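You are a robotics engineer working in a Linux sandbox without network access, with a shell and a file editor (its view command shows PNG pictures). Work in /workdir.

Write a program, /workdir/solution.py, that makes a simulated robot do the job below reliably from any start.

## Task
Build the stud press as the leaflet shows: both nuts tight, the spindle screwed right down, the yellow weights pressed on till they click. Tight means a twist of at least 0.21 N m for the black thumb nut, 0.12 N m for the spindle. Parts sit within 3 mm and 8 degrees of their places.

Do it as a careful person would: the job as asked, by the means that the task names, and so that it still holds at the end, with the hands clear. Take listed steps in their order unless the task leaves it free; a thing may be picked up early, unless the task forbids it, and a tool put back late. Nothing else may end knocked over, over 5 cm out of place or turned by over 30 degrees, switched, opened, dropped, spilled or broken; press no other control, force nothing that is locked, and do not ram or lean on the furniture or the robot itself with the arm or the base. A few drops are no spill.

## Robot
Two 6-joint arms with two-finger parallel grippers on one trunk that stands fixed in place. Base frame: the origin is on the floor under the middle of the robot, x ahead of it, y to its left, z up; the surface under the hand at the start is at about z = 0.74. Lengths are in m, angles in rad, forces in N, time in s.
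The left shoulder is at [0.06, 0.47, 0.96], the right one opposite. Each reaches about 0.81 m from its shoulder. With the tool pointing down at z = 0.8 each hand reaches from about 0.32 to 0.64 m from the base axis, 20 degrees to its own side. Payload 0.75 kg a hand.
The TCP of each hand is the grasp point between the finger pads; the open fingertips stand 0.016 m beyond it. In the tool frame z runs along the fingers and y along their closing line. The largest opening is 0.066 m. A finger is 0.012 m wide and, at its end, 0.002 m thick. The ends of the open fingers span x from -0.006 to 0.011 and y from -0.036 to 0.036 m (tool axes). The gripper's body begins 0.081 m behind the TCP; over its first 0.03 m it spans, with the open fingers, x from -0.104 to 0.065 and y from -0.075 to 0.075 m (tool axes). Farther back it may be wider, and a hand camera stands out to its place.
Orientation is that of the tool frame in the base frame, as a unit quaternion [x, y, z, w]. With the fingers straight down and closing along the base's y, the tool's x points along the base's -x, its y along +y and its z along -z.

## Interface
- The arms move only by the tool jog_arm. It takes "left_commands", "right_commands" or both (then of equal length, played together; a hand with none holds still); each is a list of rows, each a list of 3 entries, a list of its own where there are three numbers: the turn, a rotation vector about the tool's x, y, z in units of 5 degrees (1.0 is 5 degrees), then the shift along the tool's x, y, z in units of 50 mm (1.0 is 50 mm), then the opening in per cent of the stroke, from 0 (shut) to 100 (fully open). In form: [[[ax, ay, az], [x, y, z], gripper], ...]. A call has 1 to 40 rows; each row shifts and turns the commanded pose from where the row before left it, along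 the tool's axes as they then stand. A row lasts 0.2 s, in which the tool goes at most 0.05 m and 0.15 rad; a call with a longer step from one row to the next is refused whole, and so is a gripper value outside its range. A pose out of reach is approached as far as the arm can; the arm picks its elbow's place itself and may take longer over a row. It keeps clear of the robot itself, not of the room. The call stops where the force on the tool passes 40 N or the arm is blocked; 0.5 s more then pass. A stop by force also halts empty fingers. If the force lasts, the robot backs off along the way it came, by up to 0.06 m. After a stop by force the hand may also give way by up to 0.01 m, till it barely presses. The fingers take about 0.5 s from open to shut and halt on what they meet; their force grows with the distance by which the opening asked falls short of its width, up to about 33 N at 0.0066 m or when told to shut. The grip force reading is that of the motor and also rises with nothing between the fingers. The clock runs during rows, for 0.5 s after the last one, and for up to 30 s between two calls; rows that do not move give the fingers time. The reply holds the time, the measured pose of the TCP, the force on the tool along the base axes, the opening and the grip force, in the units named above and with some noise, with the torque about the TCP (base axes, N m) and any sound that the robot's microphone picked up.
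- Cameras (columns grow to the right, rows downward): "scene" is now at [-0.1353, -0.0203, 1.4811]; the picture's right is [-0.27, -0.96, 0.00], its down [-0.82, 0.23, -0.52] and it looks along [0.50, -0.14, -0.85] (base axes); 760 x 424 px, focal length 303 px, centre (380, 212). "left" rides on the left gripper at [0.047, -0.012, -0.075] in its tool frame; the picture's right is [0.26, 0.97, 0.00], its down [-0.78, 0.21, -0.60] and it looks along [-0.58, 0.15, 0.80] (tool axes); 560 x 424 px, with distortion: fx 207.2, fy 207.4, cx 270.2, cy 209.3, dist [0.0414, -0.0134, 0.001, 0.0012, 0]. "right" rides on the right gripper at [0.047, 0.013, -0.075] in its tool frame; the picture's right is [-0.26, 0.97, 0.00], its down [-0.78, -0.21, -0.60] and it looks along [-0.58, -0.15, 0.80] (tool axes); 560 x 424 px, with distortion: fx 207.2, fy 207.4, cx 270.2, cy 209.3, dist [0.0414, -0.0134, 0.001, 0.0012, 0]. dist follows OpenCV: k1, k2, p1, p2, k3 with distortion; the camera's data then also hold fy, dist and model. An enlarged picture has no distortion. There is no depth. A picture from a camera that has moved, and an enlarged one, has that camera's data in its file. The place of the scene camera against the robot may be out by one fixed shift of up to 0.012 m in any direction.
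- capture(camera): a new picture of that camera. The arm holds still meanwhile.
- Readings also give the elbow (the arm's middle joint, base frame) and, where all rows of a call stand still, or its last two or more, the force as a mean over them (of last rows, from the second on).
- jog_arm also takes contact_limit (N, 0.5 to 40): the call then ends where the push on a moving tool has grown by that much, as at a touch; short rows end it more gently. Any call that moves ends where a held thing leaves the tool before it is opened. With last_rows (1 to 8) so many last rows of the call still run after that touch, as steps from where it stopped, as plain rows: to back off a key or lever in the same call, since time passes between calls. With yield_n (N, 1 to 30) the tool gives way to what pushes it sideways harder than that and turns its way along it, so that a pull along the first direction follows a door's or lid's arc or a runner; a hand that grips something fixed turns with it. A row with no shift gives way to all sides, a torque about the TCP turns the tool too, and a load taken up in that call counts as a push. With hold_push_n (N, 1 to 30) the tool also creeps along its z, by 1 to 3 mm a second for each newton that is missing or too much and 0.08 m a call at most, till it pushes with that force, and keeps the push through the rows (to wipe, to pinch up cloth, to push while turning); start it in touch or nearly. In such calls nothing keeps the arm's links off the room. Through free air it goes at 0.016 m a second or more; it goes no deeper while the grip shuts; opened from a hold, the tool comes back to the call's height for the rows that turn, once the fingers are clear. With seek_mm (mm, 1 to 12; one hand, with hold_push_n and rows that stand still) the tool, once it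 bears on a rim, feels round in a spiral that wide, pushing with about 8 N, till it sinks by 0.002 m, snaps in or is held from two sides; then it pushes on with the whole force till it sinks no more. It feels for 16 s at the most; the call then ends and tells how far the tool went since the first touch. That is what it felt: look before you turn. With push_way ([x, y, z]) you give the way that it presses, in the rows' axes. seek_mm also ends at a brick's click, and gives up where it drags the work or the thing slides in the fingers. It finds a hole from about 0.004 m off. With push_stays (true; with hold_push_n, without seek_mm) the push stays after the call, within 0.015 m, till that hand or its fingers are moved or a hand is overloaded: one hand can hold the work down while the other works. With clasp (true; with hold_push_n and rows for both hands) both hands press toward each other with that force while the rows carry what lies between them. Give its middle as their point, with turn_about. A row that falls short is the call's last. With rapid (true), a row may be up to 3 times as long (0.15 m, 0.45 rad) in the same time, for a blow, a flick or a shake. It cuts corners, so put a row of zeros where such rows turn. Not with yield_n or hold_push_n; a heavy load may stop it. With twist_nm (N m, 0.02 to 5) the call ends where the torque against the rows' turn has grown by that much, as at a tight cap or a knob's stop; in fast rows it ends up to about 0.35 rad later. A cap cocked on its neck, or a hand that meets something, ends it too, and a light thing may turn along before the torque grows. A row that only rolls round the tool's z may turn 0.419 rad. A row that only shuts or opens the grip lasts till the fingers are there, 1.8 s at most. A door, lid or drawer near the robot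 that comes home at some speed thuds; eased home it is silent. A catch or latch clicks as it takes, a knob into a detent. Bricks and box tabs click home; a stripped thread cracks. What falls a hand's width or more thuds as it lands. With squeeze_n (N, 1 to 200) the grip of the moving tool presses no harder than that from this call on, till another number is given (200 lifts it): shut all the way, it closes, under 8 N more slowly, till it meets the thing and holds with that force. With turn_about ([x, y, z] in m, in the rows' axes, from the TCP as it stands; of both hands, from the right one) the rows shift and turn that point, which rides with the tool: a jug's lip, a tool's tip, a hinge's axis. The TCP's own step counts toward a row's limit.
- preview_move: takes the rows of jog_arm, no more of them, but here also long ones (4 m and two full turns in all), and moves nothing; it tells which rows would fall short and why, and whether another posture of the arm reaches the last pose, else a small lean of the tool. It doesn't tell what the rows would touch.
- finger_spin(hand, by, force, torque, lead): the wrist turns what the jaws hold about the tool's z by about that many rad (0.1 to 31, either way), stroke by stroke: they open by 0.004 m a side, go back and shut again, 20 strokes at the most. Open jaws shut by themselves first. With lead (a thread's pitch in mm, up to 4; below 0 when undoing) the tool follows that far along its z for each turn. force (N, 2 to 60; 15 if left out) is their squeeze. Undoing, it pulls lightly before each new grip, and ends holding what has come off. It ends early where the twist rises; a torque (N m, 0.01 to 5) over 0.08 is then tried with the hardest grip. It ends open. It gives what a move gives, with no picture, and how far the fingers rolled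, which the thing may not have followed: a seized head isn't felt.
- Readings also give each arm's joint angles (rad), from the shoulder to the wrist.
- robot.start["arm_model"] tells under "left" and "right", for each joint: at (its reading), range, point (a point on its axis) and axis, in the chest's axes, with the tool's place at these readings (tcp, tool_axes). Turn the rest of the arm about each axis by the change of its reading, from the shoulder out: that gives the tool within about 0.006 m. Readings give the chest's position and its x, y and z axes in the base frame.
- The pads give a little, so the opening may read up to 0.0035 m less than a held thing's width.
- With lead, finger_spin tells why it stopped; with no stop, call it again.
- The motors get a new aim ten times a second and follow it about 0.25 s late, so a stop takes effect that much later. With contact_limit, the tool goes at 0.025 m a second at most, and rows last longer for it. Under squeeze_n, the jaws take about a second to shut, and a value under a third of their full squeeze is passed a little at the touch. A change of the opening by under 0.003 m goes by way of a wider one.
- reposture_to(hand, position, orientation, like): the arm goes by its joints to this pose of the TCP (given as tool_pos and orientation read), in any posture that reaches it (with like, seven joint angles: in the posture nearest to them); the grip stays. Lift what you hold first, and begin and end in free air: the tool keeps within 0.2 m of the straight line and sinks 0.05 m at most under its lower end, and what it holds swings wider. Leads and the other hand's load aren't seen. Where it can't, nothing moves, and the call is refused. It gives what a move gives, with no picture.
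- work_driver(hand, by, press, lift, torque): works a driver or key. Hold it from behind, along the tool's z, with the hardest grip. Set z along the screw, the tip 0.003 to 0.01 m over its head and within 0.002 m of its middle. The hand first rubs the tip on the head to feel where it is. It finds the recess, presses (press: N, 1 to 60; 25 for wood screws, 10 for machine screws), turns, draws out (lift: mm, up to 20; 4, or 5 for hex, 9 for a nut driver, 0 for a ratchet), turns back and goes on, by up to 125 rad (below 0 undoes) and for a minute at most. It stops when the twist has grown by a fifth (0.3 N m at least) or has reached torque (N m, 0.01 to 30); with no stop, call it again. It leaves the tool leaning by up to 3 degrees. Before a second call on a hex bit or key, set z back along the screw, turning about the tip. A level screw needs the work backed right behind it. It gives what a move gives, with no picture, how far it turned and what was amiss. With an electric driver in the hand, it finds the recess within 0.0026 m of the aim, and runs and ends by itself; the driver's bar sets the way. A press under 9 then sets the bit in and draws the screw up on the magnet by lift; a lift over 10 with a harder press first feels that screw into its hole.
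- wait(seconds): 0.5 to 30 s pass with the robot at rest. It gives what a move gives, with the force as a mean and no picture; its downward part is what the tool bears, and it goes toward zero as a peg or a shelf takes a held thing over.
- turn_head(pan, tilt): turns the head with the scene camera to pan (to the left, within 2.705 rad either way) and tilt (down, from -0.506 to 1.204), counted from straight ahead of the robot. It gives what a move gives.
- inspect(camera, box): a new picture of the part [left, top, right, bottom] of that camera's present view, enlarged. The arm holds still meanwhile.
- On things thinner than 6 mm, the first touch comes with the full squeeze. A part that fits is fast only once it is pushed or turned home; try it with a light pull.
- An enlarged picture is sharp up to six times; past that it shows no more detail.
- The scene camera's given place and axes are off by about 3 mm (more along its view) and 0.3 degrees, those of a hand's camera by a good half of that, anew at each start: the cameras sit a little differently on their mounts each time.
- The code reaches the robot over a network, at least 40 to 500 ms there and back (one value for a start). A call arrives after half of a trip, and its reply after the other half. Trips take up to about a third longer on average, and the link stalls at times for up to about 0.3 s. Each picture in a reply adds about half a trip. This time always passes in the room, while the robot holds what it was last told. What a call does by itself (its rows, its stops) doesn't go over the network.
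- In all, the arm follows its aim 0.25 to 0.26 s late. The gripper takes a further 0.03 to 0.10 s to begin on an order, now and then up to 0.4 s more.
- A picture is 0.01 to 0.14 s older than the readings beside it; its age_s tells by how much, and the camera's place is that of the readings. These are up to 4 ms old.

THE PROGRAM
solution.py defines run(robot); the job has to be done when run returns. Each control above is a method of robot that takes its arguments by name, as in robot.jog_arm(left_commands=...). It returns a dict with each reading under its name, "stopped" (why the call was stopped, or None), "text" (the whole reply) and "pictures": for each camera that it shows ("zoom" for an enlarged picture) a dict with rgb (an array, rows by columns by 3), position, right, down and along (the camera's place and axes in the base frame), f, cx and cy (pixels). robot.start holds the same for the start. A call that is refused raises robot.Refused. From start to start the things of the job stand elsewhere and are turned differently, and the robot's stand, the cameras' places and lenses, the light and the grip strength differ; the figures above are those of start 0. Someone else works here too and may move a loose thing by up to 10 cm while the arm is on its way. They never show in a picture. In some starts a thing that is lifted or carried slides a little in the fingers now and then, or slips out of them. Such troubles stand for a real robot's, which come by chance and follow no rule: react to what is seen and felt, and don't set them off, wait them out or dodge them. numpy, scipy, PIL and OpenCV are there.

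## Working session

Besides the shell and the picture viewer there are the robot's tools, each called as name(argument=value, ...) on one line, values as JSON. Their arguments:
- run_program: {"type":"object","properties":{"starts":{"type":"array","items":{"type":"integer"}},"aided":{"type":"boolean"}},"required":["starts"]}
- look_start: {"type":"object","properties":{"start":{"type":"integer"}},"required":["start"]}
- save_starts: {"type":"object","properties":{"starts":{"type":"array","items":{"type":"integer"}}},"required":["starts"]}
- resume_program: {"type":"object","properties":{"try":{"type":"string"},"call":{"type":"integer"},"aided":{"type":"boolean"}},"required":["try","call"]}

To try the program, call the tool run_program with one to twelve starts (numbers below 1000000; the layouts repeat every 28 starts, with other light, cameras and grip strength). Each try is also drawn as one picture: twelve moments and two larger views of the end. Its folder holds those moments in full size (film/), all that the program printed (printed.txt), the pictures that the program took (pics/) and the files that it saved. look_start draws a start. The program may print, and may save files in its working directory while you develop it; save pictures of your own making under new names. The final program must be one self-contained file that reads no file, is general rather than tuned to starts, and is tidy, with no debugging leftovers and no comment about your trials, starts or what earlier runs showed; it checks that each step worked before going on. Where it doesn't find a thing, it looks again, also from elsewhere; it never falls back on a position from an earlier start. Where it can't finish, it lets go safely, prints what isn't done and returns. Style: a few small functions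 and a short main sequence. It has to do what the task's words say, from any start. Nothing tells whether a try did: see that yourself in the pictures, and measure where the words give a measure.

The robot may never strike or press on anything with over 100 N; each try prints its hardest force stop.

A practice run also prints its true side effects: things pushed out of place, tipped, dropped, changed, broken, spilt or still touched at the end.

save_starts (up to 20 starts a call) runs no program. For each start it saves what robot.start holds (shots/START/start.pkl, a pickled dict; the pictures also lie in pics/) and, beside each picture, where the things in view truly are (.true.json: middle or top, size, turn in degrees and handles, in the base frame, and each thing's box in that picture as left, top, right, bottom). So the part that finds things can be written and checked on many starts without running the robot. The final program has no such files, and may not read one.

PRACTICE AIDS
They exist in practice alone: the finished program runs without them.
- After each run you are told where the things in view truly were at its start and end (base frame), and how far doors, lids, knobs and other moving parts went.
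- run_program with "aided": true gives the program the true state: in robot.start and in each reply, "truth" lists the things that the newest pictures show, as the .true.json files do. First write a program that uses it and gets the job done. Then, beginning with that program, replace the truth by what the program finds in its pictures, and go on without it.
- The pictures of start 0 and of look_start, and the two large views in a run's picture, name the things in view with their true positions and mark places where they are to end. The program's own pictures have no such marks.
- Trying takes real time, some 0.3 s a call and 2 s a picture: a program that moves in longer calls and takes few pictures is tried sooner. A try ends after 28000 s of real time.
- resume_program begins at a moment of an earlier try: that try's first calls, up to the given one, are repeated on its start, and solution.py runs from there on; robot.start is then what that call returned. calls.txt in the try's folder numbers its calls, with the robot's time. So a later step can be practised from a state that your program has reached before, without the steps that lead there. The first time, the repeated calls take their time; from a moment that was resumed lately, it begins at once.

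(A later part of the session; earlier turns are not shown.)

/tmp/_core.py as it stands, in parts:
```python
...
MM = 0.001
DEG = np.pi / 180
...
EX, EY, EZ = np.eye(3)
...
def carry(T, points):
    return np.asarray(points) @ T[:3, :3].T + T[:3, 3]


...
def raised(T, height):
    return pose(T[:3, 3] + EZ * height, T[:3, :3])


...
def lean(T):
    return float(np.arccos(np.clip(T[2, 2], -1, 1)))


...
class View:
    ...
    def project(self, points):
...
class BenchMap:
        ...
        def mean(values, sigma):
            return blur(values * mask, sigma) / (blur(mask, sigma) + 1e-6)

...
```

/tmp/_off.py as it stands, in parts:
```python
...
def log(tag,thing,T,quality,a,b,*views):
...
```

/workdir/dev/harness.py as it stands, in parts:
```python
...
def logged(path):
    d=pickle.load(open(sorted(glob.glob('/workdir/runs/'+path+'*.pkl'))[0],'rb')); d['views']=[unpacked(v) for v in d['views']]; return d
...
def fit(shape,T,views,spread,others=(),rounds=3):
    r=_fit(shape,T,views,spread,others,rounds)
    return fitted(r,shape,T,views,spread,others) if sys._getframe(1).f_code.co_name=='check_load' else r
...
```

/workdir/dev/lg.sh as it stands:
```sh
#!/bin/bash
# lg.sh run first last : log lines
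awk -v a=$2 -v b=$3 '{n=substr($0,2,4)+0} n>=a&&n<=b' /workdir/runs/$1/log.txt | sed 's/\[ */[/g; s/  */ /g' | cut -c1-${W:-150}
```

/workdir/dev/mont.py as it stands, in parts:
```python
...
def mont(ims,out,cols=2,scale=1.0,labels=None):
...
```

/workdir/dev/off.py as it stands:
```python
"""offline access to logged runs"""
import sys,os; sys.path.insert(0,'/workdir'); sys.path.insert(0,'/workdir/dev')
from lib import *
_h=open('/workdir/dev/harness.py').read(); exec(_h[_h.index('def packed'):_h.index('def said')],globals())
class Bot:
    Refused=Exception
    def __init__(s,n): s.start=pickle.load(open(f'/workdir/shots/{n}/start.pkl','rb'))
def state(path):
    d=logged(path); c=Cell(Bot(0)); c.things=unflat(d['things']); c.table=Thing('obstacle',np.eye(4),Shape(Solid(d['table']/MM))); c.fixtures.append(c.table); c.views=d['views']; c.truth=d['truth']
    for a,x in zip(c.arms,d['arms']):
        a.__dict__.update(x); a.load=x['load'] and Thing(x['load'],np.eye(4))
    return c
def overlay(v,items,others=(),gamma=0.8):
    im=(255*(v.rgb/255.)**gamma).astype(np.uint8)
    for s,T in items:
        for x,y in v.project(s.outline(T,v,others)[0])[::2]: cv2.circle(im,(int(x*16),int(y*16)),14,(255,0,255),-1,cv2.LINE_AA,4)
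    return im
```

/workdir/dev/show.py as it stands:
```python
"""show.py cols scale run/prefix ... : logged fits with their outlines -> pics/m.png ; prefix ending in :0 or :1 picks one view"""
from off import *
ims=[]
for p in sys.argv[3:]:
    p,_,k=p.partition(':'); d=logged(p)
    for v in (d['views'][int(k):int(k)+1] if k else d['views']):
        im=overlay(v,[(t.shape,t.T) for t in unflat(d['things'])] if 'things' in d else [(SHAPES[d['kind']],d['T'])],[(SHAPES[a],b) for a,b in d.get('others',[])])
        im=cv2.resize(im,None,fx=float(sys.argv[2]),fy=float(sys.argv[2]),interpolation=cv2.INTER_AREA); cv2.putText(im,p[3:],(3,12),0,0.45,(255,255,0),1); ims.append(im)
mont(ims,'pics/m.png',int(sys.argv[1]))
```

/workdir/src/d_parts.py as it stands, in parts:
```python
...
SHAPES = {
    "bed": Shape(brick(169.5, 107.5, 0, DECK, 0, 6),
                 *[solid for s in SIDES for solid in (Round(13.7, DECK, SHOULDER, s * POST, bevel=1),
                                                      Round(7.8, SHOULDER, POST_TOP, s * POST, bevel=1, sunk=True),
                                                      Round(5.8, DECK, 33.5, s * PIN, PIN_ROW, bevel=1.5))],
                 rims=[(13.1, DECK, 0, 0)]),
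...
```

```bash
cd /workdir && cat src/g_find.py
```

```text
# ---------------------------------------------------------------- finding things

class Thing:
    """A part or an obstacle at the pose T; fitted is the step that put it on the press."""

    def __init__(self, kind, T, shape=None):
        self.kind, self.T, self.shape = kind, T, shape or SHAPES[kind]
        self.fitted, self.doubted = None, False

    @property
    def middle(self):
        return carry(self.T, self.shape.middle)


def behind(points, view):
    """Where the lines of sight through the points meet the bench's level."""
    rays = points - view.eye
    return view.eye + rays * (BENCH - view.eye[2]) / np.minimum(rays[:, 2:], -0.01)


def taken(points, view, things):
    """Whether known things hide the points, or lie behind them and explain the colour there."""
    found = np.zeros(len(points), bool)
    for thing in things:
        inside = thing.shape.hides(thing.T, behind(points, view), view.eye)
        if inside.any() and thing.kind in PAINT:
            inside[inside] = (thing.shape.hides(thing.T, points[inside], view.eye)
                              | view.tinted(view.project(points[inside]), PAINT[thing.kind]))
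        found |= inside
    return found


def coverage(kind, T, view, things):
    """The shares of a part at T that the view shows in its colour, and that it can show at all."""
    points = carry(T, SHAPES[kind].filling)
    pixels = view.project(points)
    free = view.shows(pixels) & ~taken(points, view, things)
    return (view.tinted(pixels, PAINT[kind]) & free).mean(), free.mean()


def apartness(kind, T, view, things):
    """The share of a part's surroundings that shows the bench or other parts."""
    points = SHAPES[kind].around(T, view.eye)
    pixels = view.project(points)
    fine = view.tinted(pixels, ["green", "shade"])
    for thing in things:
        fine |= thing.shape.hides(thing.T, behind(points, view), view.eye) & (thing.kind in SHAPES)
    return (fine.sum() + 1) / (view.shows(pixels).sum() + 2)


def plan_of(view, colours, step=2 * MM, height=0.0):
    """Cells of a level plane over the bench, and whether the view shows one of the colours there."""
    rows, columns = np.meshgrid(np.arange(0.17, 0.86, step), np.arange(-0.8, 0.72, step), indexing="ij")
    cells = np.dstack([rows, columns, np.full(rows.shape, BENCH + height)])
    return cells, view.tinted(view.project(cells), colours).astype(np.uint8)


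def patches(mask, width):
    """The parts of a mask that are at least so many cells wide, largest first."""
    wide = cv2.morphologyEx(mask, cv2.MORPH_OPEN, np.ones((width | 1,) * 2, np.uint8))
    _, labels, stats, _ = cv2.connectedComponentsWithStats(wide)
    return [labels == k + 1 for k in np.argsort(-stats[1:, cv2.CC_STAT_AREA])]


def obstacle(footprint, rise):
    outline = cv2.approxPolyDP(cv2.convexHull(footprint[:, :2].astype(np.float32)), 2 * MM, True)[:, 0]
    outline = np.column_stack([outline, np.full(len(outline), BENCH)])
    return Thing("obstacle", np.eye(4), Shape(Solid(np.vstack([outline, outline + rise]) / MM)))


def find_table(view):
    cells, green = plan_of(view, ["green"])
    top = cells[patches(green, 9)[0]]
    return obstacle(np.vstack([top, top * (0, 1, 1) + EX * top[:, 0].max()]), (0, 0, -0.2))


def inset(table, points):
    """How far inside the bench's outline the points lie."""
    return -table.shape.distances(points.reshape(-1, 3) * (1, 1, 0) + EZ * (BENCH - 0.1)).reshape(points.shape[:-1])


def find_clutter(view, things, table, width):
    """Whatever else stands on the bench and is wider than width. The leaflets lean back as they rise."""
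    cells, green = plan_of(view, ["green"])
    other = (green == 0) & (inset(table, cells) > 0) & view.shows(view.project(cells))
    other[other] = ~np.any([thing.shape.hides(thing.T, cells[other], view.eye) for thing in things], 0)
    return [obstacle(cells[cv2.dilate(patch.astype(np.uint8), None) > 0], (0.19, 0, 0.25) if patch.sum() > 4000 else (0, 0, 0.035))
            for patch in patches(cv2.medianBlur(other.astype(np.uint8), 5), int(width / (2 * MM)))]


def resting(kind, tip=0, roll=0):
    """The pose of a part on z = 0, tipped about its x and rolled about its shank by so many degrees."""
    shape, R = SHAPES[kind], rot(EX * tip * DEG) @ rot(EZ * roll * DEG)
    return pose(-R @ shape.filling.mean(0) * (1, 1, 0) - EZ * (shape.corners @ R[2]).min(), R)


def rests(kind, fallen):
    """The ways in which a part can lie; one that may have fallen can lie in more."""
    ways = {"spindle": [(90, 0), (70, 20), (70, -20)], "punch": [(90, 0)]}.get(kind, [])
    return [resting(kind, *way) for way in [(0, 0), *ways] + [(tip, 0) for tip in FALLEN.get(kind, []) * fallen]]


def seats(kind, things):
    """Places that hold a part off the bench."""
    spots = {("anvil", "block"): [(80, 31)], ("spindle", "block"): [(-60, 6), (25, 6)],
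             ("punch", "block"): [(25, 12), (-60, 12)], ("washer", "rest"): [(-28, 13), (28, 13)]}
    found = [thing.T @ pose((x * MM, 0, z * MM)) for thing in things for x, z in spots.get((kind, thing.kind), [])]
    for step in [step for step in STEPS if not any(thing.fitted is step for thing in things)][:1]:
        found += [raised(thing.T @ step.seat, height) for thing in things for height in {0, step.thread, *step.gates}
                  if (kind, thing.kind) == (step.kind, step.base)]
    return found


def yaws(kind, T):
    if kind in ROUND and abs(T[2, 2]) > 0.99:
        return [0.0]
    return np.arange(0, 360 if lean(T) > 0.1 else 180, 10) * DEG


def peaks(values, places, apart, count):
    values, found = np.array(values, float), []
    while len(found) < count and values.max(initial=0) > 0.1:
        found.append(values.argmax())
        values[np.linalg.norm(places - places[found[-1]], axis=1) < apart] = 0
    return found


def guesses(kind, rest, view, things, table):
    """Rough poses at which the view shows a patch of the colour and form of a part that lies so."""
    shape, found = SHAPES[kind], []
    step = np.clip(np.sort(shape.high - shape.low)[1] / 8, 2.5 * MM, 7 * MM) if kind != "spindle" else 3 * MM
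    height = carry(rest, shape.filling.mean(0))[2]
    cells, tinted = plan_of(view, PAINT[kind], step, height)
    tinted[tinted > 0] = ~taken(cells[tinted > 0], view, things) & (inset(table, cells[tinted > 0]) > 0)
    plain = tinted & ~plan_of(view, ["green", "shade"] if "shade" in PAINT[kind] else ["green"], step, height)[1]
    solid = cv2.medianBlur(plain, 3) & (np.linalg.norm(cells - view.eye, axis=-1) < view.focal[0] / 600)
    spots = cells[cv2.dilate(solid, np.ones((7, 7), np.uint8)) > 0] * (1, 1, 0) + EZ * BENCH
    hidden = cv2.dilate(solid, np.ones((int(2 * shape.radius / step),) * 2, np.uint8)) > 0
    hidden[hidden] = np.any([thing.shape.hides(thing.T, cells[hidden], view.eye) & (thing.kind in SHAPES) for thing in things], 0)
    inner, outer = blur(np.float32((tinted + plain) / 2 + 0.4 * hidden), 0.8), blur(np.float32(plain), 0.8)

    def shares(image, points):
        rays = spots[:, None] + points - view.eye
        points = view.eye + rays * (BENCH + height - view.eye[2]) / rays[..., 2:]
        return sample(image, (points - cells[0, 0])[..., 1::-1] / step).mean(1)

    for yaw in yaws(kind, rest) if len(spots) else []:
        turn = turned(EZ, yaw) @ rest
        scores = shares(inner, carry(turn, shape.filling[::2])) - 0.7 * shares(outer, shape.around(turn, view.eye - spots.mean(0)))
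        found += [(scores[k], pose(spots[k]) @ turn) for k in peaks(scores, spots, 6 * step, 16)]
    ends = [shape.middle + axis * (shape.high - shape.low) / 2 for axis in (EZ, -EZ, EX * (kind not in ROUND))]
    marks = np.array([carry(T, ends).ravel() for _, T in found])
    return [found[k][1] for k in peaks([score for score, _ in found], marks, 6 * step, 30 if lean(rest) > 1 else 16)]


def perches(kind, T, view, things, fallen):
    """T, and the poses along the same line of sight at which a part rests on a flat thing."""
    found, foot = [T], carry(T, SHAPES[kind].middle[None]) * (1, 1, 0) + EZ * BENCH
    for thing in things:
        if thing.kind in FLAT and (fallen or lean(T) < 0.1):
            top = carry(thing.T, thing.shape.solids[0].corners)[:, 2].max()
            shift = (view.eye - foot[0]) * (top - BENCH) / (view.eye[2] - BENCH)
            if thing.shape.distance(carry(inverse(thing.T), foot + shift)) < 5 * MM:
                found = [pose(shift) @ T] + found * bool(thing.shape.distance(carry(inverse(thing.T), foot + EZ * 5 * MM)) > 2 * MM)
    return found


def slack(kind, T, size):
    """How a part near T may be placed otherwise, within size mm."""
    lying = abs(T[2, 2]) < 0.94
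    if kind == "spindle" or kind == "punch" and lying:
        return spreads(size, size / 2, size, 1.5 * size)
    high = carry(T, SHAPES[kind].corners)[:, 2].min() > BENCH + 0.045
    return spreads(size, size * high, 0, 0 if kind in ROUND and not lying else min(size, 8))


def judged(kind, T, views, things, size, rounds=3):
    """How sure it is that the views show the part near T, and its pose there."""
    near = [thing for thing in things if norm(thing.middle - T[:3, 3]) < thing.shape.radius + 0.25]
    T, quality = fit(SHAPES[kind], T, views, slack(kind, T, size), [(thing.shape, thing.T) for thing in near], rounds)
    share, free = coverage(kind, T, views[0], near)
    return quality * min(1, share / (0.7 * free + 0.1)) * min(1, apartness(kind, T, views[0], near) / 0.7), T


def best(findings, count):
    return sorted(findings, key=lambda finding: -finding[0])[:count]


def flips(kind, T):
    """T, and the poses turned end for end that look much the same."""
    return [T] + [T @ pose((0, y * MM, 0)) @ turned(EZ, np.pi) for y in {"bed": (12, 0), "block": (0,)}.get(kind, ())]


def possible(kind, T, things, table):
    """Whether a part at T is on this kit's side of the bench and not inside a large thing."""
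    middle, skin = carry(T, SHAPES[kind].middle[None]), carry(T, SHAPES[kind].skin)
    return (inset(table, middle)[0] > -0.02 and middle[0, 1] > -0.6
            and all(thing.shape.distance(carry(inverse(thing.T), skin)) > -(3 if thing.kind in PINCHES else 8) * MM
                    for thing in things if thing.kind in FLAT))


def find(kind, views, things, table, fallen=False):
    """The surest pose of a part of this kind that the first view shows, with how sure it is."""
    first = 16 if SHAPES[kind].radius > 0.075 else 8

    def sifted(poses, allowed=lambda T: True):
        found = [judged(kind, T, views, things, first, 1) for T in poses]
        for count, size in ((8, first), (3, 4)):
            found = best([finding for finding in found if allowed(finding[1])], count)
            found = [judged(kind, U, views, things, size) for _, T in found for U in flips(kind, T)]
        return best(found + [(0, None)], 1)[0]

    seated = sifted([seat @ turned(EZ, yaw) for seat in seats(kind, things) for yaw in yaws(kind, seat)])
    if seated[0] > 0.38:
        return seated
    found = [sifted([U for T in guesses(kind, rest, views[0], things, table) for U in perches(kind, T, views[0], things, fallen)],
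                    lambda T: possible(kind, T, things, table)) for rest in rests(kind, fallen)]
    return best([seated, *found], 1)[0]
```

```bash
cd /workdir && ls runs/032_start4/ | grep -E "^[sv]1(0[0-6]|1)" | tr '\n' ' '; ./py dev/show.py 2 1.0 032_start4/v1012_measure 032_start4/v1063_measure:1 032_start4/s1026_look 2>&1 | tail -3; sed -n 1,140p src/h_cell.py
```

```text
s1012_trouble.pkl s1026_look_spindle.pkl s1029_look_spindle.pkl s1031_look_spindle.pkl s1035_look_spindle.pkl s1037_look_spindle.pkl s1041_look_spindle.pkl s1043_look_spindle.pkl s1046_look_spindle.pkl s1048_look_spindle.pkl s1051_look_spindle.pkl s1054_look_spindle.pkl s1057_look_spindle.pkl s1059_look_spindle.pkl s1059_survey.pkl s1063_trouble.pkl s1100_look_spindle.pkl s1103_look_spindle.pkl s1106_look_spindle.pkl s1109_look_spindle.pkl s1111_look_spindle.pkl s1111_survey.pkl s1115_trouble.pkl s1129_look_spindle.pkl s1132_look_spindle.pkl s1134_look_spindle.pkl s1138_look_spindle.pkl s1140_look_spindle.pkl s1144_look_spindle.pkl s1146_look_spindle.pkl s1150_look_spindle.pkl s1152_look_spindle.pkl s1155_look_spindle.pkl s1158_look_spindle.pkl s1161_look_spindle.pkl s1163_look_spindle.pkl s1163_survey.pkl s1167_end.pkl s1167_trouble.pkl v1008_align_bed.pkl v1008_measure_nut.pkl v1012_measure_spindle.pkl v1024_follow_bed_bed.pkl v1063_measure_spindle.pkl v1115_measure_spindle.pkl v1127_follow_bed_bed.pkl v1167_measure_spindle.pkl 

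# ---------------------------------------------------------------- the robot at its bench

SEARCH_ORDER = ["bed", "block", 70 * MM, "cross bar", "ram plate", "rest", "spring", "weight", "fence", 36 * MM,
                "anvil", "nut", "bush", "washer", "spindle", "punch", 14 * MM]
SURE, LIKELY = 0.36, 0.22


class Cell:
    """The arms, the bench, and all that is known to stand on it."""

    def __init__(self, robot):
        self.robot, self.arms = robot, [Arm(robot, "left"), Arm(robot, "right")]
        self.things, self.phantoms, self.fixtures = [], [], [Thing("obstacle", np.eye(4), PLINTH)]
        self.wide = self.scene = self.bench = self.table = None
        self.begun = False

    def all(self, kind):
        return [thing for thing in self.things if thing.kind == kind]

    def the(self, kind):
        if not self.all(kind):
            raise Trouble(f"no {kind} is to be seen")
        return self.all(kind)[0]

    def lacks(self, kind):
        return kind in SHAPES and len(self.all(kind)) < 1 + (kind in TWICE)

    def besides(self, *things):
        return [thing for thing in self.things if thing not in things]

    def other(self, arm):
        return self.arms[arm is self.arms[0]]

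    @property
    def bed(self):
        return self.the("bed")

    @property
    def built(self):
        return [thing for thing in self.things if thing.fitted]

    @property
    def loose(self):
        return [thing for thing in self.things if thing.kind in PINCHES and not thing.fitted]

    def relocate(self, thing, T):
        """Corrects a thing's pose; the bed takes all that is on it along."""
        change = T @ inverse(thing.T)
        for moved in [thing] + self.built * (thing.kind == "bed"):
            moved.T = change @ moved.T


def parking(arm):
    return pointing_down((0.24, arm.side * 0.47, 1.10))


def learn_bench(cell):
    """Maps the bench and calibrates cameras and arms against each other."""
    for arm in cell.arms:
        arm.move(parking(arm), stride=0.045)
    cell.robot.turn_head(pan=0, tilt=0.9)
    cell.wide = View(cell.robot.capture(camera="scene")["pictures"]["scene"])
    bench, shots = BenchMap(scene_picture(cell.robot, cell.wide)), []
    for arm in cell.arms:
        tones = []
        for T in calibration_poses(arm):
            arm.move(T, stride=0.045, still=2)
            view = arm.snap()
            found = bench.locate(view, [45, 12, 5])
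            if found:
                shots.append((arm, arm.q, *found))
                tones.append(view.bench_tone)
        arm.move(parking(arm), stride=0.045)
        if len(tones) < 3:
            raise Trouble(f"the {arm.name} hand's camera doesn't make out the bench")
        arm.bench_tone = np.median(tones, 0)
    calibrate(cell.arms, cell.wide, shots)
    cell.table = find_table(cell.wide)
    cell.fixtures.append(cell.table)


def follow_bed(cell):
    """Finds the half-built press again, should it have been moved."""
    others = cell.besides(cell.bed, *cell.built)
    views, hiding = [cell.scene], [(thing.shape, thing.T) for thing in others]
    T, quality = refit(Group([cell.bed, *cell.built]), cell.bed.T, views, spreads(5, 0, 0, 3), hiding)
    sure, U = find("bed", views, others, cell.table)
    if sure > LIKELY:
        U = min(flips("bed", U), key=lambda V: norm(difference(V, T)))
        T, quality = max((T, quality), fit(Group([cell.bed, *cell.built]), U, views, spreads(8, 0, 0, 4), hiding), key=lambda found: found[1])
    if quality > LIKELY and norm(difference(T, cell.bed.T)[:3]) > 2 * MM:
        cell.relocate(cell.bed, T)


def recheck(cell, thing):
    """Forgets a thing that isn't where it was. One that only the scene camera still sees there was something else."""
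    others = cell.besides(thing)
    sure, T = judged(thing.kind, thing.T, [cell.scene], others, 5)
    share, free = coverage(thing.kind, thing.T, cell.scene, others)
    moved = share < 0.4 * free - 0.1 or sure > SURE and norm(carry(T, thing.shape.middle) - thing.middle) > 4 * MM
    if moved or thing.doubted:
        cell.things.remove(thing)
        cell.phantoms += [thing] * (not moved and thing.kind != "bed")


def viewpoints(cell, hints):
    """Arms and their poses for a look at the hinted places, and then at the whole bench."""
    nearest = [min(cell.arms, key=lambda arm: reach_of(arm, hint)) for hint in hints]
    spots = [(arm, np.maximum(hint, -0.46) + EZ * 0.13, np.arctan2(*(hint - arm.points[1])[1::-1])) for arm, hint in zip(nearest, hints)]
    spots += [(arm, (x, arm.side * y, BENCH + 0.17), -arm.side * yaw)
              for x, yaw in ((0.53, 2.75), (0.5, 0), (0.36, 0)) for arm in cell.arms for y in (0.44, 0.17)]
    for arm, position, yaw in spots:
        poses = [arm.drawn_in(raised(pointing_down(position, yaw), height)) for height in (0, 0.04, 0.08)]
        yield from [(arm, T) for T in poses if strain(cell, arm, T, STROKE, EZ * MM) < 5][:1]


def look_round(cell, kind, known, hints):
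    """Seeks with the hands' cameras a part that the scene camera doesn't show well."""
    for arm, T in viewpoints(cell, hints):
        arm.opening = STROKE
        travel(cell, arm, T)
        view = arm.look(cell.bench)
        sure, T = find(kind, [view], known, cell.table, cell.begun)
        if sure > LIKELY:
            close = arm.zoom(view, carry(T, SHAPES[kind].middle), SHAPES[kind].radius + 0.02)
            sure, T = find(kind, [view, close, cell.scene], known, cell.table, cell.begun)
        if sure > SURE:
            return T
    return None


def seek(cell, kind):
    """The pose of one more thing of this kind, or None. Once work has begun, a hand's camera has to see how it lies."""
    phantoms = [thing for thing in cell.phantoms if thing.kind == kind]
    sure, T = find(kind, [cell.scene], cell.things + phantoms, cell.table, cell.begun)
    likely = ([T] if sure > LIKELY else []) + [thing.T for thing in phantoms]
    hints = [carry(T, SHAPES[kind].middle) for T in likely[::1 if sure > 0.45 else -1]]
    if kind in PINCHES and (cell.begun or sure <= SURE):
```

View /workdir/pics/m.png

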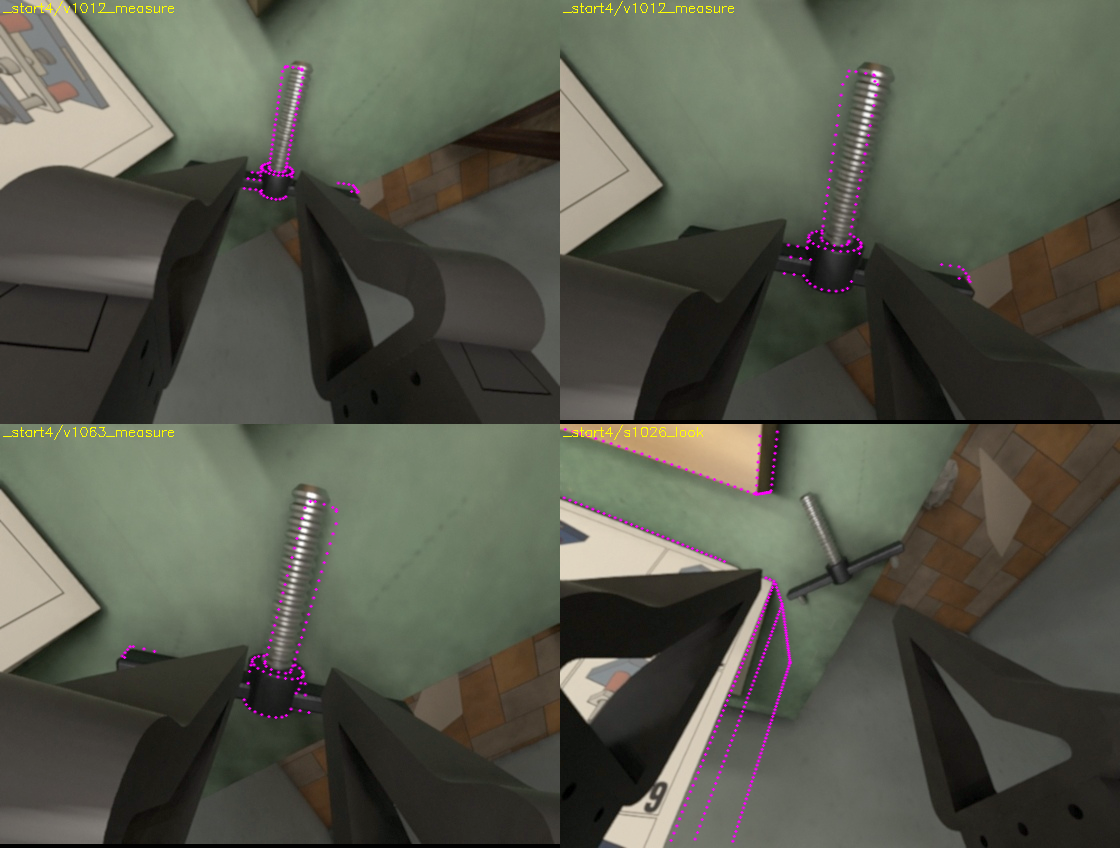

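```bash
cd /workdir && sed -n 1,100p src/b_view.py; sed -n 140,175p src/h_cell.py
```

```text
# ---------------------------------------------------------------- pictures and the bench map

COLOURS = {  # ranges of the logarithms of red / green, blue / green, blue / red and brightness
    "green": (-0.12, 0.085, -0.12, 0.075, -1, 1, -2, 0.6),
    "shade": (-0.12, 0.2, -0.12, 0.2, -1, 1, -2, -0.22),
    "blue": (-0.6, 0.2, 0.13, 1.2, 0.12, 2, -2, 0.5),
    "red": (0.45, 3, -0.35, 0.4, -3, 0, -2, 1),
    "yellow": (0.1, 0.55, -3, -0.4, -3, -0.6, -0.45, 1.5),
    "brass": (0.11, 0.6, -0.9, 0.06, -1.3, -0.1, -2, 0.8),
    "wood": (0.22, 0.55, -0.3, 0.03, -0.8, -0.25, -0.8, 0.8),
    "black": (0.06, 0.3, 0.05, 0.33, -0.16, 0.17, -3, -0.05),
    "steel": (0.06, 0.33, 0.04, 0.3, -0.22, 0.13, -1.1, 1.5),
    "white": (-0.1, 0.33, -0.08, 0.33, -0.35, 0.3, 0.3, 2),
}


class View:
    """A picture with its lens and its camera pose T."""

    def __init__(self, picture):
        self.picture, self.rgb = picture, np.ascontiguousarray(picture["rgb"])
        self.T = pose(picture["position"], square_axes([picture[k] for k in ("right", "down", "along")]))
        self.focal = np.array([picture["f"], picture.get("fy", picture["f"])])
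        self.centre = np.array([picture["cx"], picture["cy"]])
        self.dist = np.array(picture.get("dist", np.zeros(5)), float)
        self.size = np.array(self.rgb.shape[1::-1])
        self.blocked = np.zeros(self.rgb.shape[:2], np.uint8)

    @property
    def eye(self):
        return self.T[:3, 3]

    @cached_property
    def tone(self):
        return np.log(blur(self.rgb.astype(np.float32), 0.6) + 20)

    @cached_property
    def bench_tone(self):
        pixels = self.project(np.mgrid[0.27:0.6:0.01, -0.42:0.36:0.01, BENCH:1].reshape(3, -1).T)
        tones = sample(self.tone, pixels[self.shows(pixels)])
        return np.median(tones - tones[:, 1:2], 0) + np.median(tones[:, 1])

    @cached_property
    def green(self):
        r, g, b = cv2.split(blur(self.tone, 1) - self.bench_tone)
        return ((abs(r - g) < 0.09) & (abs(b - g) < 0.09) & (g > -1) & (self.blocked == 0)).astype(np.uint8)

    @cached_property
    def light(self):
        """The bench's brightness round each eighth pixel."""
        green, width = self.green[::8, ::8].astype(np.float32), self.focal[0] / 100
        light = (self.tone[::8, ::8] - self.bench_tone).mean(-1) * green
        return (blur(light, width) + 0.03 * light.sum() / (green.sum() + 1)) / (blur(green, width) + 0.03)

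    def tinted(self, pixels, colours):
        """Whether the pixels show one of the colours, judged against the bench's own."""
        r, g, b = np.moveaxis(sample(self.tone, pixels) - self.bench_tone, -1, 0)
        tint = np.stack([r - g, b - g, b - r, (r + g + b) / 3 - sample(self.light, pixels / 8)], -1)
        found = [((tint > COLOURS[c][::2]) & (tint < COLOURS[c][1::2])).all(-1) for c in colours]
        return np.any(found, 0) & self.shows(pixels)

    def project(self, points):
        local = (np.asarray(points) - self.eye) @ self.T[:3, :3]
        depth = np.maximum(local[..., 2], 1e-4)
        x, y = (np.clip(local[..., k] / depth, -1.6, 1.6) for k in (0, 1))
        if self.dist.any():
            k1, k2, p1, p2, k3 = self.dist
            r2 = x * x + y * y
            gain = 1 + r2 * (k1 + r2 * (k2 + r2 * k3))
            x, y = (x * gain + 2 * p1 * x * y + p2 * (r2 + 2 * x * x),
                    y * gain + 2 * p2 * x * y + p1 * (r2 + 2 * y * y))
        return np.stack([x, y], -1) * self.focal + self.centre

    def shows(self, pixels, margin=2):
        inside = ((pixels >= margin) & (pixels <= self.size - 1 - margin)).all(-1)
        return inside & (sample(self.blocked, pixels, cv2.INTER_NEAREST) == 0)


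def sample(image, pixels, method=cv2.INTER_LINEAR):
    pixels = np.asarray(pixels, np.float32)
    if pixels.size == 0:
        return np.zeros(pixels.shape[:-1] + image.shape[2:], image.dtype)
    where = pixels if pixels.ndim == 3 else pixels.reshape(1, -1, 2)
    return cv2.remap(image, where, None, method, borderMode=cv2.BORDER_REPLICATE).reshape(pixels.shape[:-1] + image.shape[2:])


def blur(image, sigma):
    return cv2.GaussianBlur(image, (0, 0), sigma)


def on_bench(T, rays):
    """Where rays (camera axes) from the camera pose T meet the bench."""
    rays = rays @ T[:3, :3].T
    return T[:3, 3] + rays * (BENCH - T[2, 3]) / rays[..., 2:]


def peak_offset(a, b, c):
    return 0.5 * (a - c) / np.minimum(a - 2 * b + c, -1e-9)
    if kind in PINCHES and (cell.begun or sure <= SURE):
        known = [thing for thing in cell.things if thing.kind in SHAPES or thing.shape.radius > 0.1]
        found = look_round(cell, kind, known, hints)
        if found is not None:
            return found
        cell.phantoms = [thing for thing in cell.phantoms if thing not in phantoms]
    return likely[0] if likely else None


def survey(cell):
    """Checks what is known against a new scene picture, and seeks the parts that are missing."""
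    for arm in cell.arms:
        park(cell, arm)
    cell.scene = scene_picture(cell.robot, cell.wide)
    cell.bench = BenchMap(cell.scene)
    cell.things = cell.besides(*cell.all("obstacle"))
    if cell.built:
        follow_bed(cell)
    for thing in cell.besides(*cell.built, *cell.all("bed") * bool(cell.built)):
        recheck(cell, thing)
    for kind in SEARCH_ORDER:
        if kind not in SHAPES:
            cell.things += find_clutter(cell.scene, cell.things, cell.table, kind)
        while cell.lacks(kind):
            T = seek(cell, kind)
            if T is None:
                break
            thing = Thing(kind, T)
            cell.things = [other for other in cell.things if other.kind in SHAPES or other.shape.radius > 0.1
                           or other.shape.distance(thing.middle[None]) > 0] + [thing]
    cell.begun = True


# ---------------------------------------------------------------- moving among things

CRAMPED = 30
```

```bash
cd /workdir && cat > dev/t_e.py <<'E'
from off import *
np.set_printoptions(precision=1,suppress=True,linewidth=190)
ims=[]
for p in ('032_start4/v1012_measure','032_start4/v1063_measure','032_start4/v1115_measure','032_start4/v1167_measure'):
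    d=logged(p); S=SHAPES['spindle']; oth=[(SHAPES[a],b) for a,b in d['others']]
    print(p)
    for T0 in (d['T0'],raised(d['T0'],6*MM)):
      for k in (1,3.5):
        U,q=fit(S,T0,d['views'],d['spread']*k,oth); U2,q2=fit(S,U,d['views'],d['spread'],oth); print('  ',k,U[:3,3]/MM,'%.1f %.2f'%(lean(U)/DEG,q),U2[:3,3]/MM,'%.1f %.2f'%(lean(U2)/DEG,q2))
    v=d['views'][1]; c=v.project(carry(U,EZ*0.03)); x0,y0=int(c[0]-50),max(0,int(c[1]-120))
    if len(ims)<4:
        ims.append(cv2.resize(v.rgb[y0:y0+220,x0:x0+100],None,fx=2.5,fy=2.5,interpolation=cv2.INTER_CUBIC))
        t=v.tone; ch=np.clip(128+600*(t-t.mean(-1,keepdims=True)),0,255).astype(np.uint8)
        ims.append(cv2.resize(ch[y0:y0+220,x0:x0+100],None,fx=2.5,fy=2.5,interpolation=cv2.INTER_CUBIC))
mont(ims,'pics/m.png',4)
print([ (t.get('name'),t.get('middle')) for t in pickle.load(open('runs/032_start4/s1012_trouble.pkl','rb'))['truth'] if 'spindle' in str(t.get('name'))])
E
./py dev/t_e.py 2>&1 | tail -30
```

```text
032_start4/v1012_measure
   1 [529.9 512.6 744.2] 90.0 0.26 [529.9 512.5 744.4] 89.9 0.27
   3.5 [524.1 521.1 740.3] 90.7 0.25 [523.7 520.5 740.9] 89.9 0.26
   1 [523.2 516.7 749.4] 90.7 0.28 [523.1 517.1 748.9] 90.5 0.27
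   3.5 [522.4 517.  743.4] 86.9 0.27 [523.1 518.3 743.6] 88.9 0.28
032_start4/v1063_measure
   1 [524.7 517.3 744.1] 88.5 0.27 [523.8 518.1 744.3] 88.9 0.25
   3.5 [523.5 518.2 743.9] 88.7 0.25 [523.6 518.2 744.1] 88.9 0.26
   1 [523.4 516.9 749.5] 92.1 0.24 [524.2 517.8 748.9] 93.2 0.28
   3.5 [524.4 520.8 733.7] 81.1 0.22 [524.6 520.9 734.1] 82.3 0.27
032_start4/v1115_measure
   1 [524.  517.7 744.9] 89.2 0.27 [523.9 517.9 745.8] 90.1 0.28
   3.5 [523.8 517.9 745.4] 89.9 0.28 [523.8 518.  746.1] 90.5 0.29
   1 [523.5 516.7 749.3] 91.0 0.25 [524.  517.8 748.4] 92.4 0.29
   3.5 [524.4 519.6 739.1] 86.4 0.28 [524.3 519.8 739.1] 86.5 0.29
032_start4/v1167_measure
   1 [523.2 516.7 745.6] 86.5 0.25 [523.4 516.6 747.3] 88.8 0.28
   3.5 [523.7 517.7 745.5] 89.7 0.27 [523.7 517.7 746.4] 90.4 0.29
   1 [523.3 516.5 749.8] 90.5 0.29 [523.2 516.7 749.6] 90.7 0.28
   3.5 [523.  516.5 749.1] 89.6 0.26 [523.3 516.6 749.2] 90.4 0.29
Traceback (most recent call last):
  File "/workdir/dev/t_e.py", line 16, in <module>
    print([ (t.get('name'),t.get('middle')) for t in pickle.load(open('runs/032_start4/s1012_trouble.pkl','rb'))['truth'] if 'spindle' in str(t.get('name'))])
                                                                                                                                              ^^^^^
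AttributeError: 'str' object has no attribute 'get'
```

View /workdir/pics/m.png

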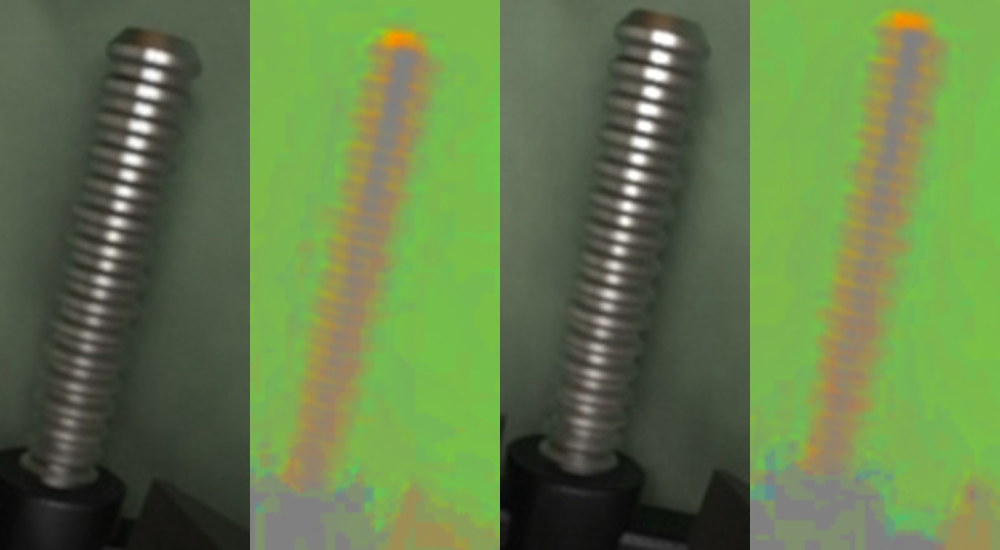

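```bash
cd /workdir && python3 - <<'E'
import glob,re
for f in sorted(glob.glob('/workdir/runs/03[012]_*/log.txt')):
    L=[l for l in open(f) if 'find spindle hand' in l]; out=[]
    for a,b in zip(L,L[1:]):
        if int(b[1:5])==int(a[1:5])+1:
            m=re.search(r'hand (\S+) \(array\(\[(.*?)\]\), (\d+)',b)
            if m: out.append(m[1]+'@'+','.join('%.0f'%float(x) for x in m[2].split(','))+'/'+m[3])
    if out: print(f.split('/')[3],' '.join(out))
E
grep -h "measure spindle" runs/03[012]_*/log.txt | awk '{for(i=1;i<=NF;i++) if($i=="lean" && $(i+1)>40) print $NF}' | sort | tr '\n' ' '; echo; for k in punch washer fence; do echo $k; grep -h "measure $k" runs/03[012]_*/log.txt | awk '{print $NF}' | sort | head -12 | tr '\n' ' '; done
```

```text
030_start1 0.44@486,490,753/96
030_start6 0.35@424,210,748/75 0.46@424,207,750/73
030_start8 0.48@287,132,748/88
030_start9 0.17@691,246,745/105 0.36@701,-400,740/105 0.40@618,-1,756/107
031_start1 0.44@486,490,754/94
031_start7 0.41@515,341,742/81 0.29@520,405,740/4 0.37@517,341,740/81
032_start1 0.44@486,490,754/93
032_start4 0.32@528,514,748/90 0.19@732,103,752/74 0.17@264,-129,738/29 0.30@526,515,743/85 0.35@528,514,749/90 0.23@693,124,754/73 0.20@263,-130,741/6 0.18@527,446,746/19 0.30@521,506,742/74 0.34@528,514,748/90 0.23@689,123,747/73 0.18@325,-6,870/11 0.16@528,446,743/24 0.32@527,519,750/94
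032_start6 0.34@443,380,747/87 0.40@440,379,751/89
0.00 0.22 0.22 0.23 0.24 0.26 0.27 0.33 0.34 0.34 0.35 0.36 0.36 0.36 0.37 0.37 0.37 0.37 0.37 0.38 0.38 0.38 0.38 0.38 0.38 0.38 0.38 0.38 0.38 0.39 0.39 0.39 0.39 0.39 0.39 0.39 0.40 0.40 0.40 0.40 0.40 0.40 0.40 0.41 0.41 0.41 0.41 0.41 0.41 0.42 0.42 0.42 0.42 0.42 0.42 0.42 0.42 0.42 0.42 0.42 0.42 0.43 0.43 0.43 0.43 0.43 0.43 0.43 0.44 0.44 0.44 0.44 0.44 0.44 0.44 0.44 0.44 0.44 0.45 0.45 0.45 0.45 0.45 0.45 0.45 0.45 0.45 0.45 0.45 0.45 0.46 0.46 0.46 0.46 0.46 0.46 0.46 0.46 0.47 0.47 0.47 0.47 0.47 0.47 0.47 0.47 0.47 0.47 0.47 0.47 0.47 0.48 0.48 0.48 0.48 0.49 0.50 0.50 0.50 0.50 0.51 0.51 0.52 0.52 0.52 0.53 0.53 0.55 0.56 0.57 0.58 0.58 0.60 0.60 
punch
0.06 0.28 0.29 0.31 0.31 0.33 0.34 0.34 0.35 0.36 0.37 0.37 washer
0.37 0.39 0.43 0.43 0.44 0.44 0.45 0.45 0.45 0.46 0.46 0.46 fence
0.10 0.23 0.24 0.24 0.25 0.25 0.29 0.31 0.33 0.34 0.36 0.36 
```

```bash
cd /workdir && dev/lg.sh 032_start13 1060 1260 | grep -v "align bed" | cut -c1-170 | head -70
```

```text
[1060 1663] measure spindle [323.1 0.2 845.2] lean 0.0 d [0.1 -0.2 0.5] [0. 0. 9.8] q 0.47
[1060 1663] height 0.2 yaw 6
[1069 1675] stroke 0.33 {} False rolled 0.17 grip 22 F [1.4 -5.6 0.9] T [80. -30. 210.] gap 20.9 
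[1071 1675] measure spindle [322.5 0.1 845.2] lean 0.0 d [-0.7 -0.1 -0.2] [0. 0. 9.] q 0.43
[1071 1675] height 0.2 yaw 5
[1071 1675] DONE step13:spindle cpu 216 real 1997
[1071 1675] > do_step step14:weight
[1071 1675] > pick R weight@[541, -165, 740] hold-15~0w30
[1075 1693] measure weight [541.1 -164.3 740. ] lean 0.0 d [0. 0.3 0. ] [0. 0. 0.] q 0.60
[1080 1698] measure weight [541. -164.5 740. ] lean 0.0 d [-0.1 -0.2 0. ] [0. 0. 0.] q 0.60
[1085 1702] measure weight [541.1 -164. 740. ] lean 0.1 d [0.1 0.5 0. ] [-0.1 0. -0. ] q 0.63
[1089 1711] check_load weight [308.2 48.3 938.8] lean 0.1 d [-0. -0.2 0.4] [0.1 -0. -0. ] q 0.55
[1090 1711] sight spindle [323.5 0.6 845.2] lean 0.0 d [0.4 0. 0.2] [0. 0. 1.1] q 0.52
[1096 1719] peck 11.5 False [0.3 0.8 9.3] [-0.1 0.5 0.4] F [-1.6 -0.7 1. ] T [-60. 30. -50.] gap 29.0 
[1099 1720] check_load weight [312.8 47.3 935.6] lean 0.9 d [-0. -0. 0.] [0. -0. -0.] q 0.58
[1100 1720] sight spindle [323.4 -3.2 850.1] lean 0.0 d [-0.1 -4.1 4.9] [0. 0. -0.3] q 0.51
[1106 1727] peck 11.5 True [0.2 -0.1 6.3] [-1.1 0. 0.2] F [-1.5 -1.7 -0.9] T [-50. -40. -10.] gap 29.0 
[1110 1737] TROUBLE push_home Trouble("the weight doesn't go home")
[1110 1737] > clear_hands
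[1112 1739] > set_down R
[1114 1739] check_load weight [312.2 45. 927.8] lean 2.3 d [0. -0.1 0.2] [0. 0. 0.] q 0.60
[1117 1750] check_load weight [359.8 -184.7 760.2] lean 1.2 d [-0.1 -0. -0. ] [0. -0. 0.] q 0.54
[1125 1759] measure weight [359.8 -180.2 740. ] lean 0.0 d [0. 0.1 0. ] [0. 0. 0.] q 0.53
[1126 1766] > survey
[1132 1766] follow_bed bed [322.4 0.7 740. ] lean 0.0 d [0.1 -0.6 0. ] [0. 0. -0.4] q 0.41
[1132 1766] find bed 0.15 (array([323.5, 0.9, 740. ]), 0)
[1132 1766] bed bed@[322, 1, 740] 99 lacks [] clutter 7
[1132 1766] > do_step step14:weight
[1132 1766] > pick R weight@[360, -180, 740] hold-15~0w30
[1135 1782] measure weight [359.9 -179.9 740. ] lean 0.0 d [0.2 0.3 0. ] [0. 0. 0.] q 0.56
[1138 1784] measure weight [359.9 -180.1 740. ] lean 0.0 d [0. -0.2 0. ] [0. 0. 0.] q 0.58
[1143 1789] measure weight [359.8 -180. 740.4] lean 0.0 d [-0.1 0.1 0.4] [-0. -0. 0.] q 0.61
[1147 1798] check_load weight [310.8 39.6 943.6] lean 0.2 d [-0. -0.1 0. ] [0. 0. 0.] q 0.56
[1148 1798] sight spindle [322. -1.6 851.7] lean 0.0 d [-1.3 1.6 1.6] [0. 0. -0.8] q 0.57
[1158 1810] peck 11.5 True [-0.6 0. 7.8] [-0.3 0.4 0.2] F [-3.2 -5.1 -2.1] T [10. -40. -80.] gap 28.9 
[1161 1817] ! right right joints allow a turn about the tool's z of: [3.665, -2.269] | heard: snap F [0.6 0.6 7.5] T [-90. 20. -70.] gap 28.9 
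[1161 1817] home 0.0 [-0. 3. -8.] [1.4 -0.9 0.2] F [0.6 0.6 7.5] T [-90. 20. -70.] gap 28.9 True
[1166 1821] measure weight [310.8 46.6 915.7] lean 1.1 d [0.3 1.6 -7.1] [-1.1 0.2 0. ] q 0.53
[1166 1821] TROUBLE do_step Trouble("the weight doesn't sit right")
[1166 1821] > clear_hands
[1172 1834] > survey
[1178 1834] follow_bed bed [322.3 0.8 740. ] lean 0.0 d [0.2 -0.5 0. ] [0. 0. -0.5] q 0.41
[1178 1834] find bed 0.15 (array([323.5, 0.9, 740. ]), 0)
[1178 1834] find weight 0.00 (array([307.8, 45.7, 919.7]), 0)
[1178 1834] > look_round weight [block@[480, 270, 740] rest@[271, -233, 740] weight@[455, -320, 740]] [[0.3 0. 0.9]]
[1180 1844] find weight hand 0.48 (array([311.1, 45.8, 913.1]), 0)
[1181 1844] find weight hand 0.48 (array([311.8, 46.4, 914.9]), 0)
[1181 1844] bed bed@[322, 1, 740] 99 lacks [] clutter 7
[1181 1844] > do_step step14:weight
[1181 1844] > pick L weight@[312, 46, 915] hold0~0w30
[1184 1851] measure weight [311.9 46.7 915.5] lean 0.0 d [0.1 0.2 0.6] [0. 0. 0.] q 0.55
[1187 1854] measure weight [312.3 46.9 915.9] lean 0.0 d [0.4 0.2 0.4] [0. 0. 0.] q 0.51
[1193 1860] measure weight [311.4 46.4 915.8] lean 0.2 d [-0.9 -0.5 -0.1] [0.1 -0.2 0. ] q 0.51
[1194 1863] ! left left joints allow a turn about the tool's z of: [2.618, -3.316] | heard: pop F [0.1 -0.4 -2.3] T [10. -50. -60.] gap 29.2 
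[1197 1865] check_load weight [310.6 43.3 945.4] lean 0.2 d [0. -0.1 -0.2] [0. 0. 0.] q 0.54
[1198 1865] sight spindle [322.7 -1.1 851.6] lean 0.0 d [0.1 1.1 -0.1] [0. 0. 1.] q 0.29
[1202 1871] peck 11.5 True [-0.6 1.4 6.7] [1.1 0.7 -0. ] F [-1.4 3.5 -0.7] T [-60. 20. 30.] gap 29.2 
[1205 1878] ! left left joints allow a turn about the tool's z of: [2.618, -3.316] | heard: snap F [-1.3 3.7 5.7] T [60. 40. 0.] gap 29.0 
[1205 1878] home 0.0 [1.2 1.2 -7.8] [-0.3 -0.6 -0. ] F [-1.3 3.7 5.7] T [60. 40. 0.] gap 29.0 True
[1210 1882] measure weight [311.1 46.5 915.7] lean 0.9 d [0.5 1.2 -6.9] [-0.8 0.3 -0. ] q 0.52
[1210 1882] DONE step14:weight cpu 242 real 2221
[1210 1882] > do_step step15:weight
[1210 1882] > pick R weight@[455, -320, 740] hold7~0w30
[1214 1897] measure weight [455.7 -319.2 740. ] lean 0.0 d [0.3 0.7 0. ] [0. 0. 0.] q 0.58
[1217 1899] measure weight [456.3 -319.3 740. ] lean 0.0 d [0.6 -0. 0. ] [0. 0. 0.] q 0.44
[1223 1905] measure weight [455.7 -319.3 740. ] lean 0.1 d [-0.6 -0. -0. ] [0. -0.1 0. ] q 0.76
[1227 1914] check_load weight [333.4 -47.2 950.4] lean 0.6 d [-0. 0.1 -0.2] [-0. -0. -0.] q 0.63
[1228 1914] sight spindle [321.6 0.2 851.7] lean 0.0 d [-0.1 0.5 0. ] [0. 0. 0.7] q 0.36
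[1238 1926] peck 11.5 True [0.3 -0.5 6.4] [-0.6 0.2 -0.1] F [-0.5 -0.9 -0.1] T [60. 50. 70.] gap 29.1 
[1240 1930] ! right right joints allow a turn about the tool's z of: [3.665, -2.269] | heard: snap F [3. 4.7 2.2] T [-110. 80. 70.] gap 29.1 
```

```bash
cd /workdir && for r in 031_start0 031_start2 031_start5 031_start7 032_start3 032_start8 032_start10 032_start13; do echo -n "$r: "; awk '/screw_down spindle/{f=1} /DONE step13/{f=0} f&&/height /{printf "%s/%s ", $(NF-2),$NF} f&&/> tighten/{printf "T: "} f&&/> line_up/{printf "L: "}' runs/$r/log.txt; echo; done; grep -h "spindle" runs/032_start3/printed.txt | head -3; ls runs/032_start3 | grep -v pkl; python3 -c "
import pickle,glob
for r in ('032_start3','032_start8','032_start10','032_start13','031_start0','031_start2','031_start5','031_start7'):
    t=pickle.load(open(glob.glob('/workdir/runs/'+r+'/s*_end.pkl')[0],'rb'))['truth']
    print(r,{k:(v.get('middle'),v.get('turn')) for k,v in (t.items() if isinstance(t,dict) else []) if 'spindle' in k or 'cross' in k} or str(t)[:300])
"
```

```text
031_start0: 28.3/1 25.0/2 21.1/3 17.5/3 13.9/4 10.5/5 7.5/6 3.7/7 0.5/8 0.3/2 T: -0.6/-7 -0.9/-9 L: 
031_start2: 27.6/4 24.2/4 20.7/4 17.5/5 13.9/6 10.2/6 6.9/7 3.5/7 0.0/17 T: -0.1/11 -0.6/3 L: -0.8/4 -0.8/4 
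031_start5: 29.0/-1 24.6/1 21.4/2 17.7/3 14.1/4 10.5/5 7.0/6 3.6/7 0.1/8 T: 0.7/4 0.9/-0 L: 
031_start7: 28.5/1 26.0/3 22.5/3 19.1/4 15.6/5 11.9/6 8.3/7 5.0/8 1.3/8 -0.4/-40 T: -0.2/-48 -0.4/-51 L: 
032_start3: 28.8/-2 25.6/-1 22.1/-0 18.5/1 15.2/2 11.6/3 7.9/3 4.3/4 -0.1/15 T: 0.2/3 0.2/3 0.4/3 L: 0.9/3 0.3/3 
032_start8: 27.5/3 24.3/7 21.0/8 17.6/9 13.5/10 10.3/11 7.0/11 3.2/12 0.2/22 T: 0.2/8 0.0/8 L: -0.1/7 0.2/5 
032_start10: 27.8/-0 25.2/2 21.8/3 17.8/3 14.7/4 11.1/5 7.9/5 4.3/6 0.6/7 0.2/1 T: -0.3/-10 -0.5/-11 L: 
032_start13: 28.0/-0 24.1/1 20.4/2 17.2/3 13.4/4 10.0/5 6.4/5 2.8/6 0.4/21 T: -0.5/8 -0.3/7 -0.1/6 L: 0.2/6 0.2/5 
calls.txt
film
film.png
log.txt
pics
printed.txt
solution.pyTraceback (most recent call last):
  File "<string>", line 5, in <module>
    print(r,{k:(v.get('middle'),v.get('turn')) for k,v in (t.items() if isinstance(t,dict) else []) if 'spindle' in k or 'cross' in k} or str(t)[:300])
                ^^^^^
AttributeError: 'list' object has no attribute 'get'
```

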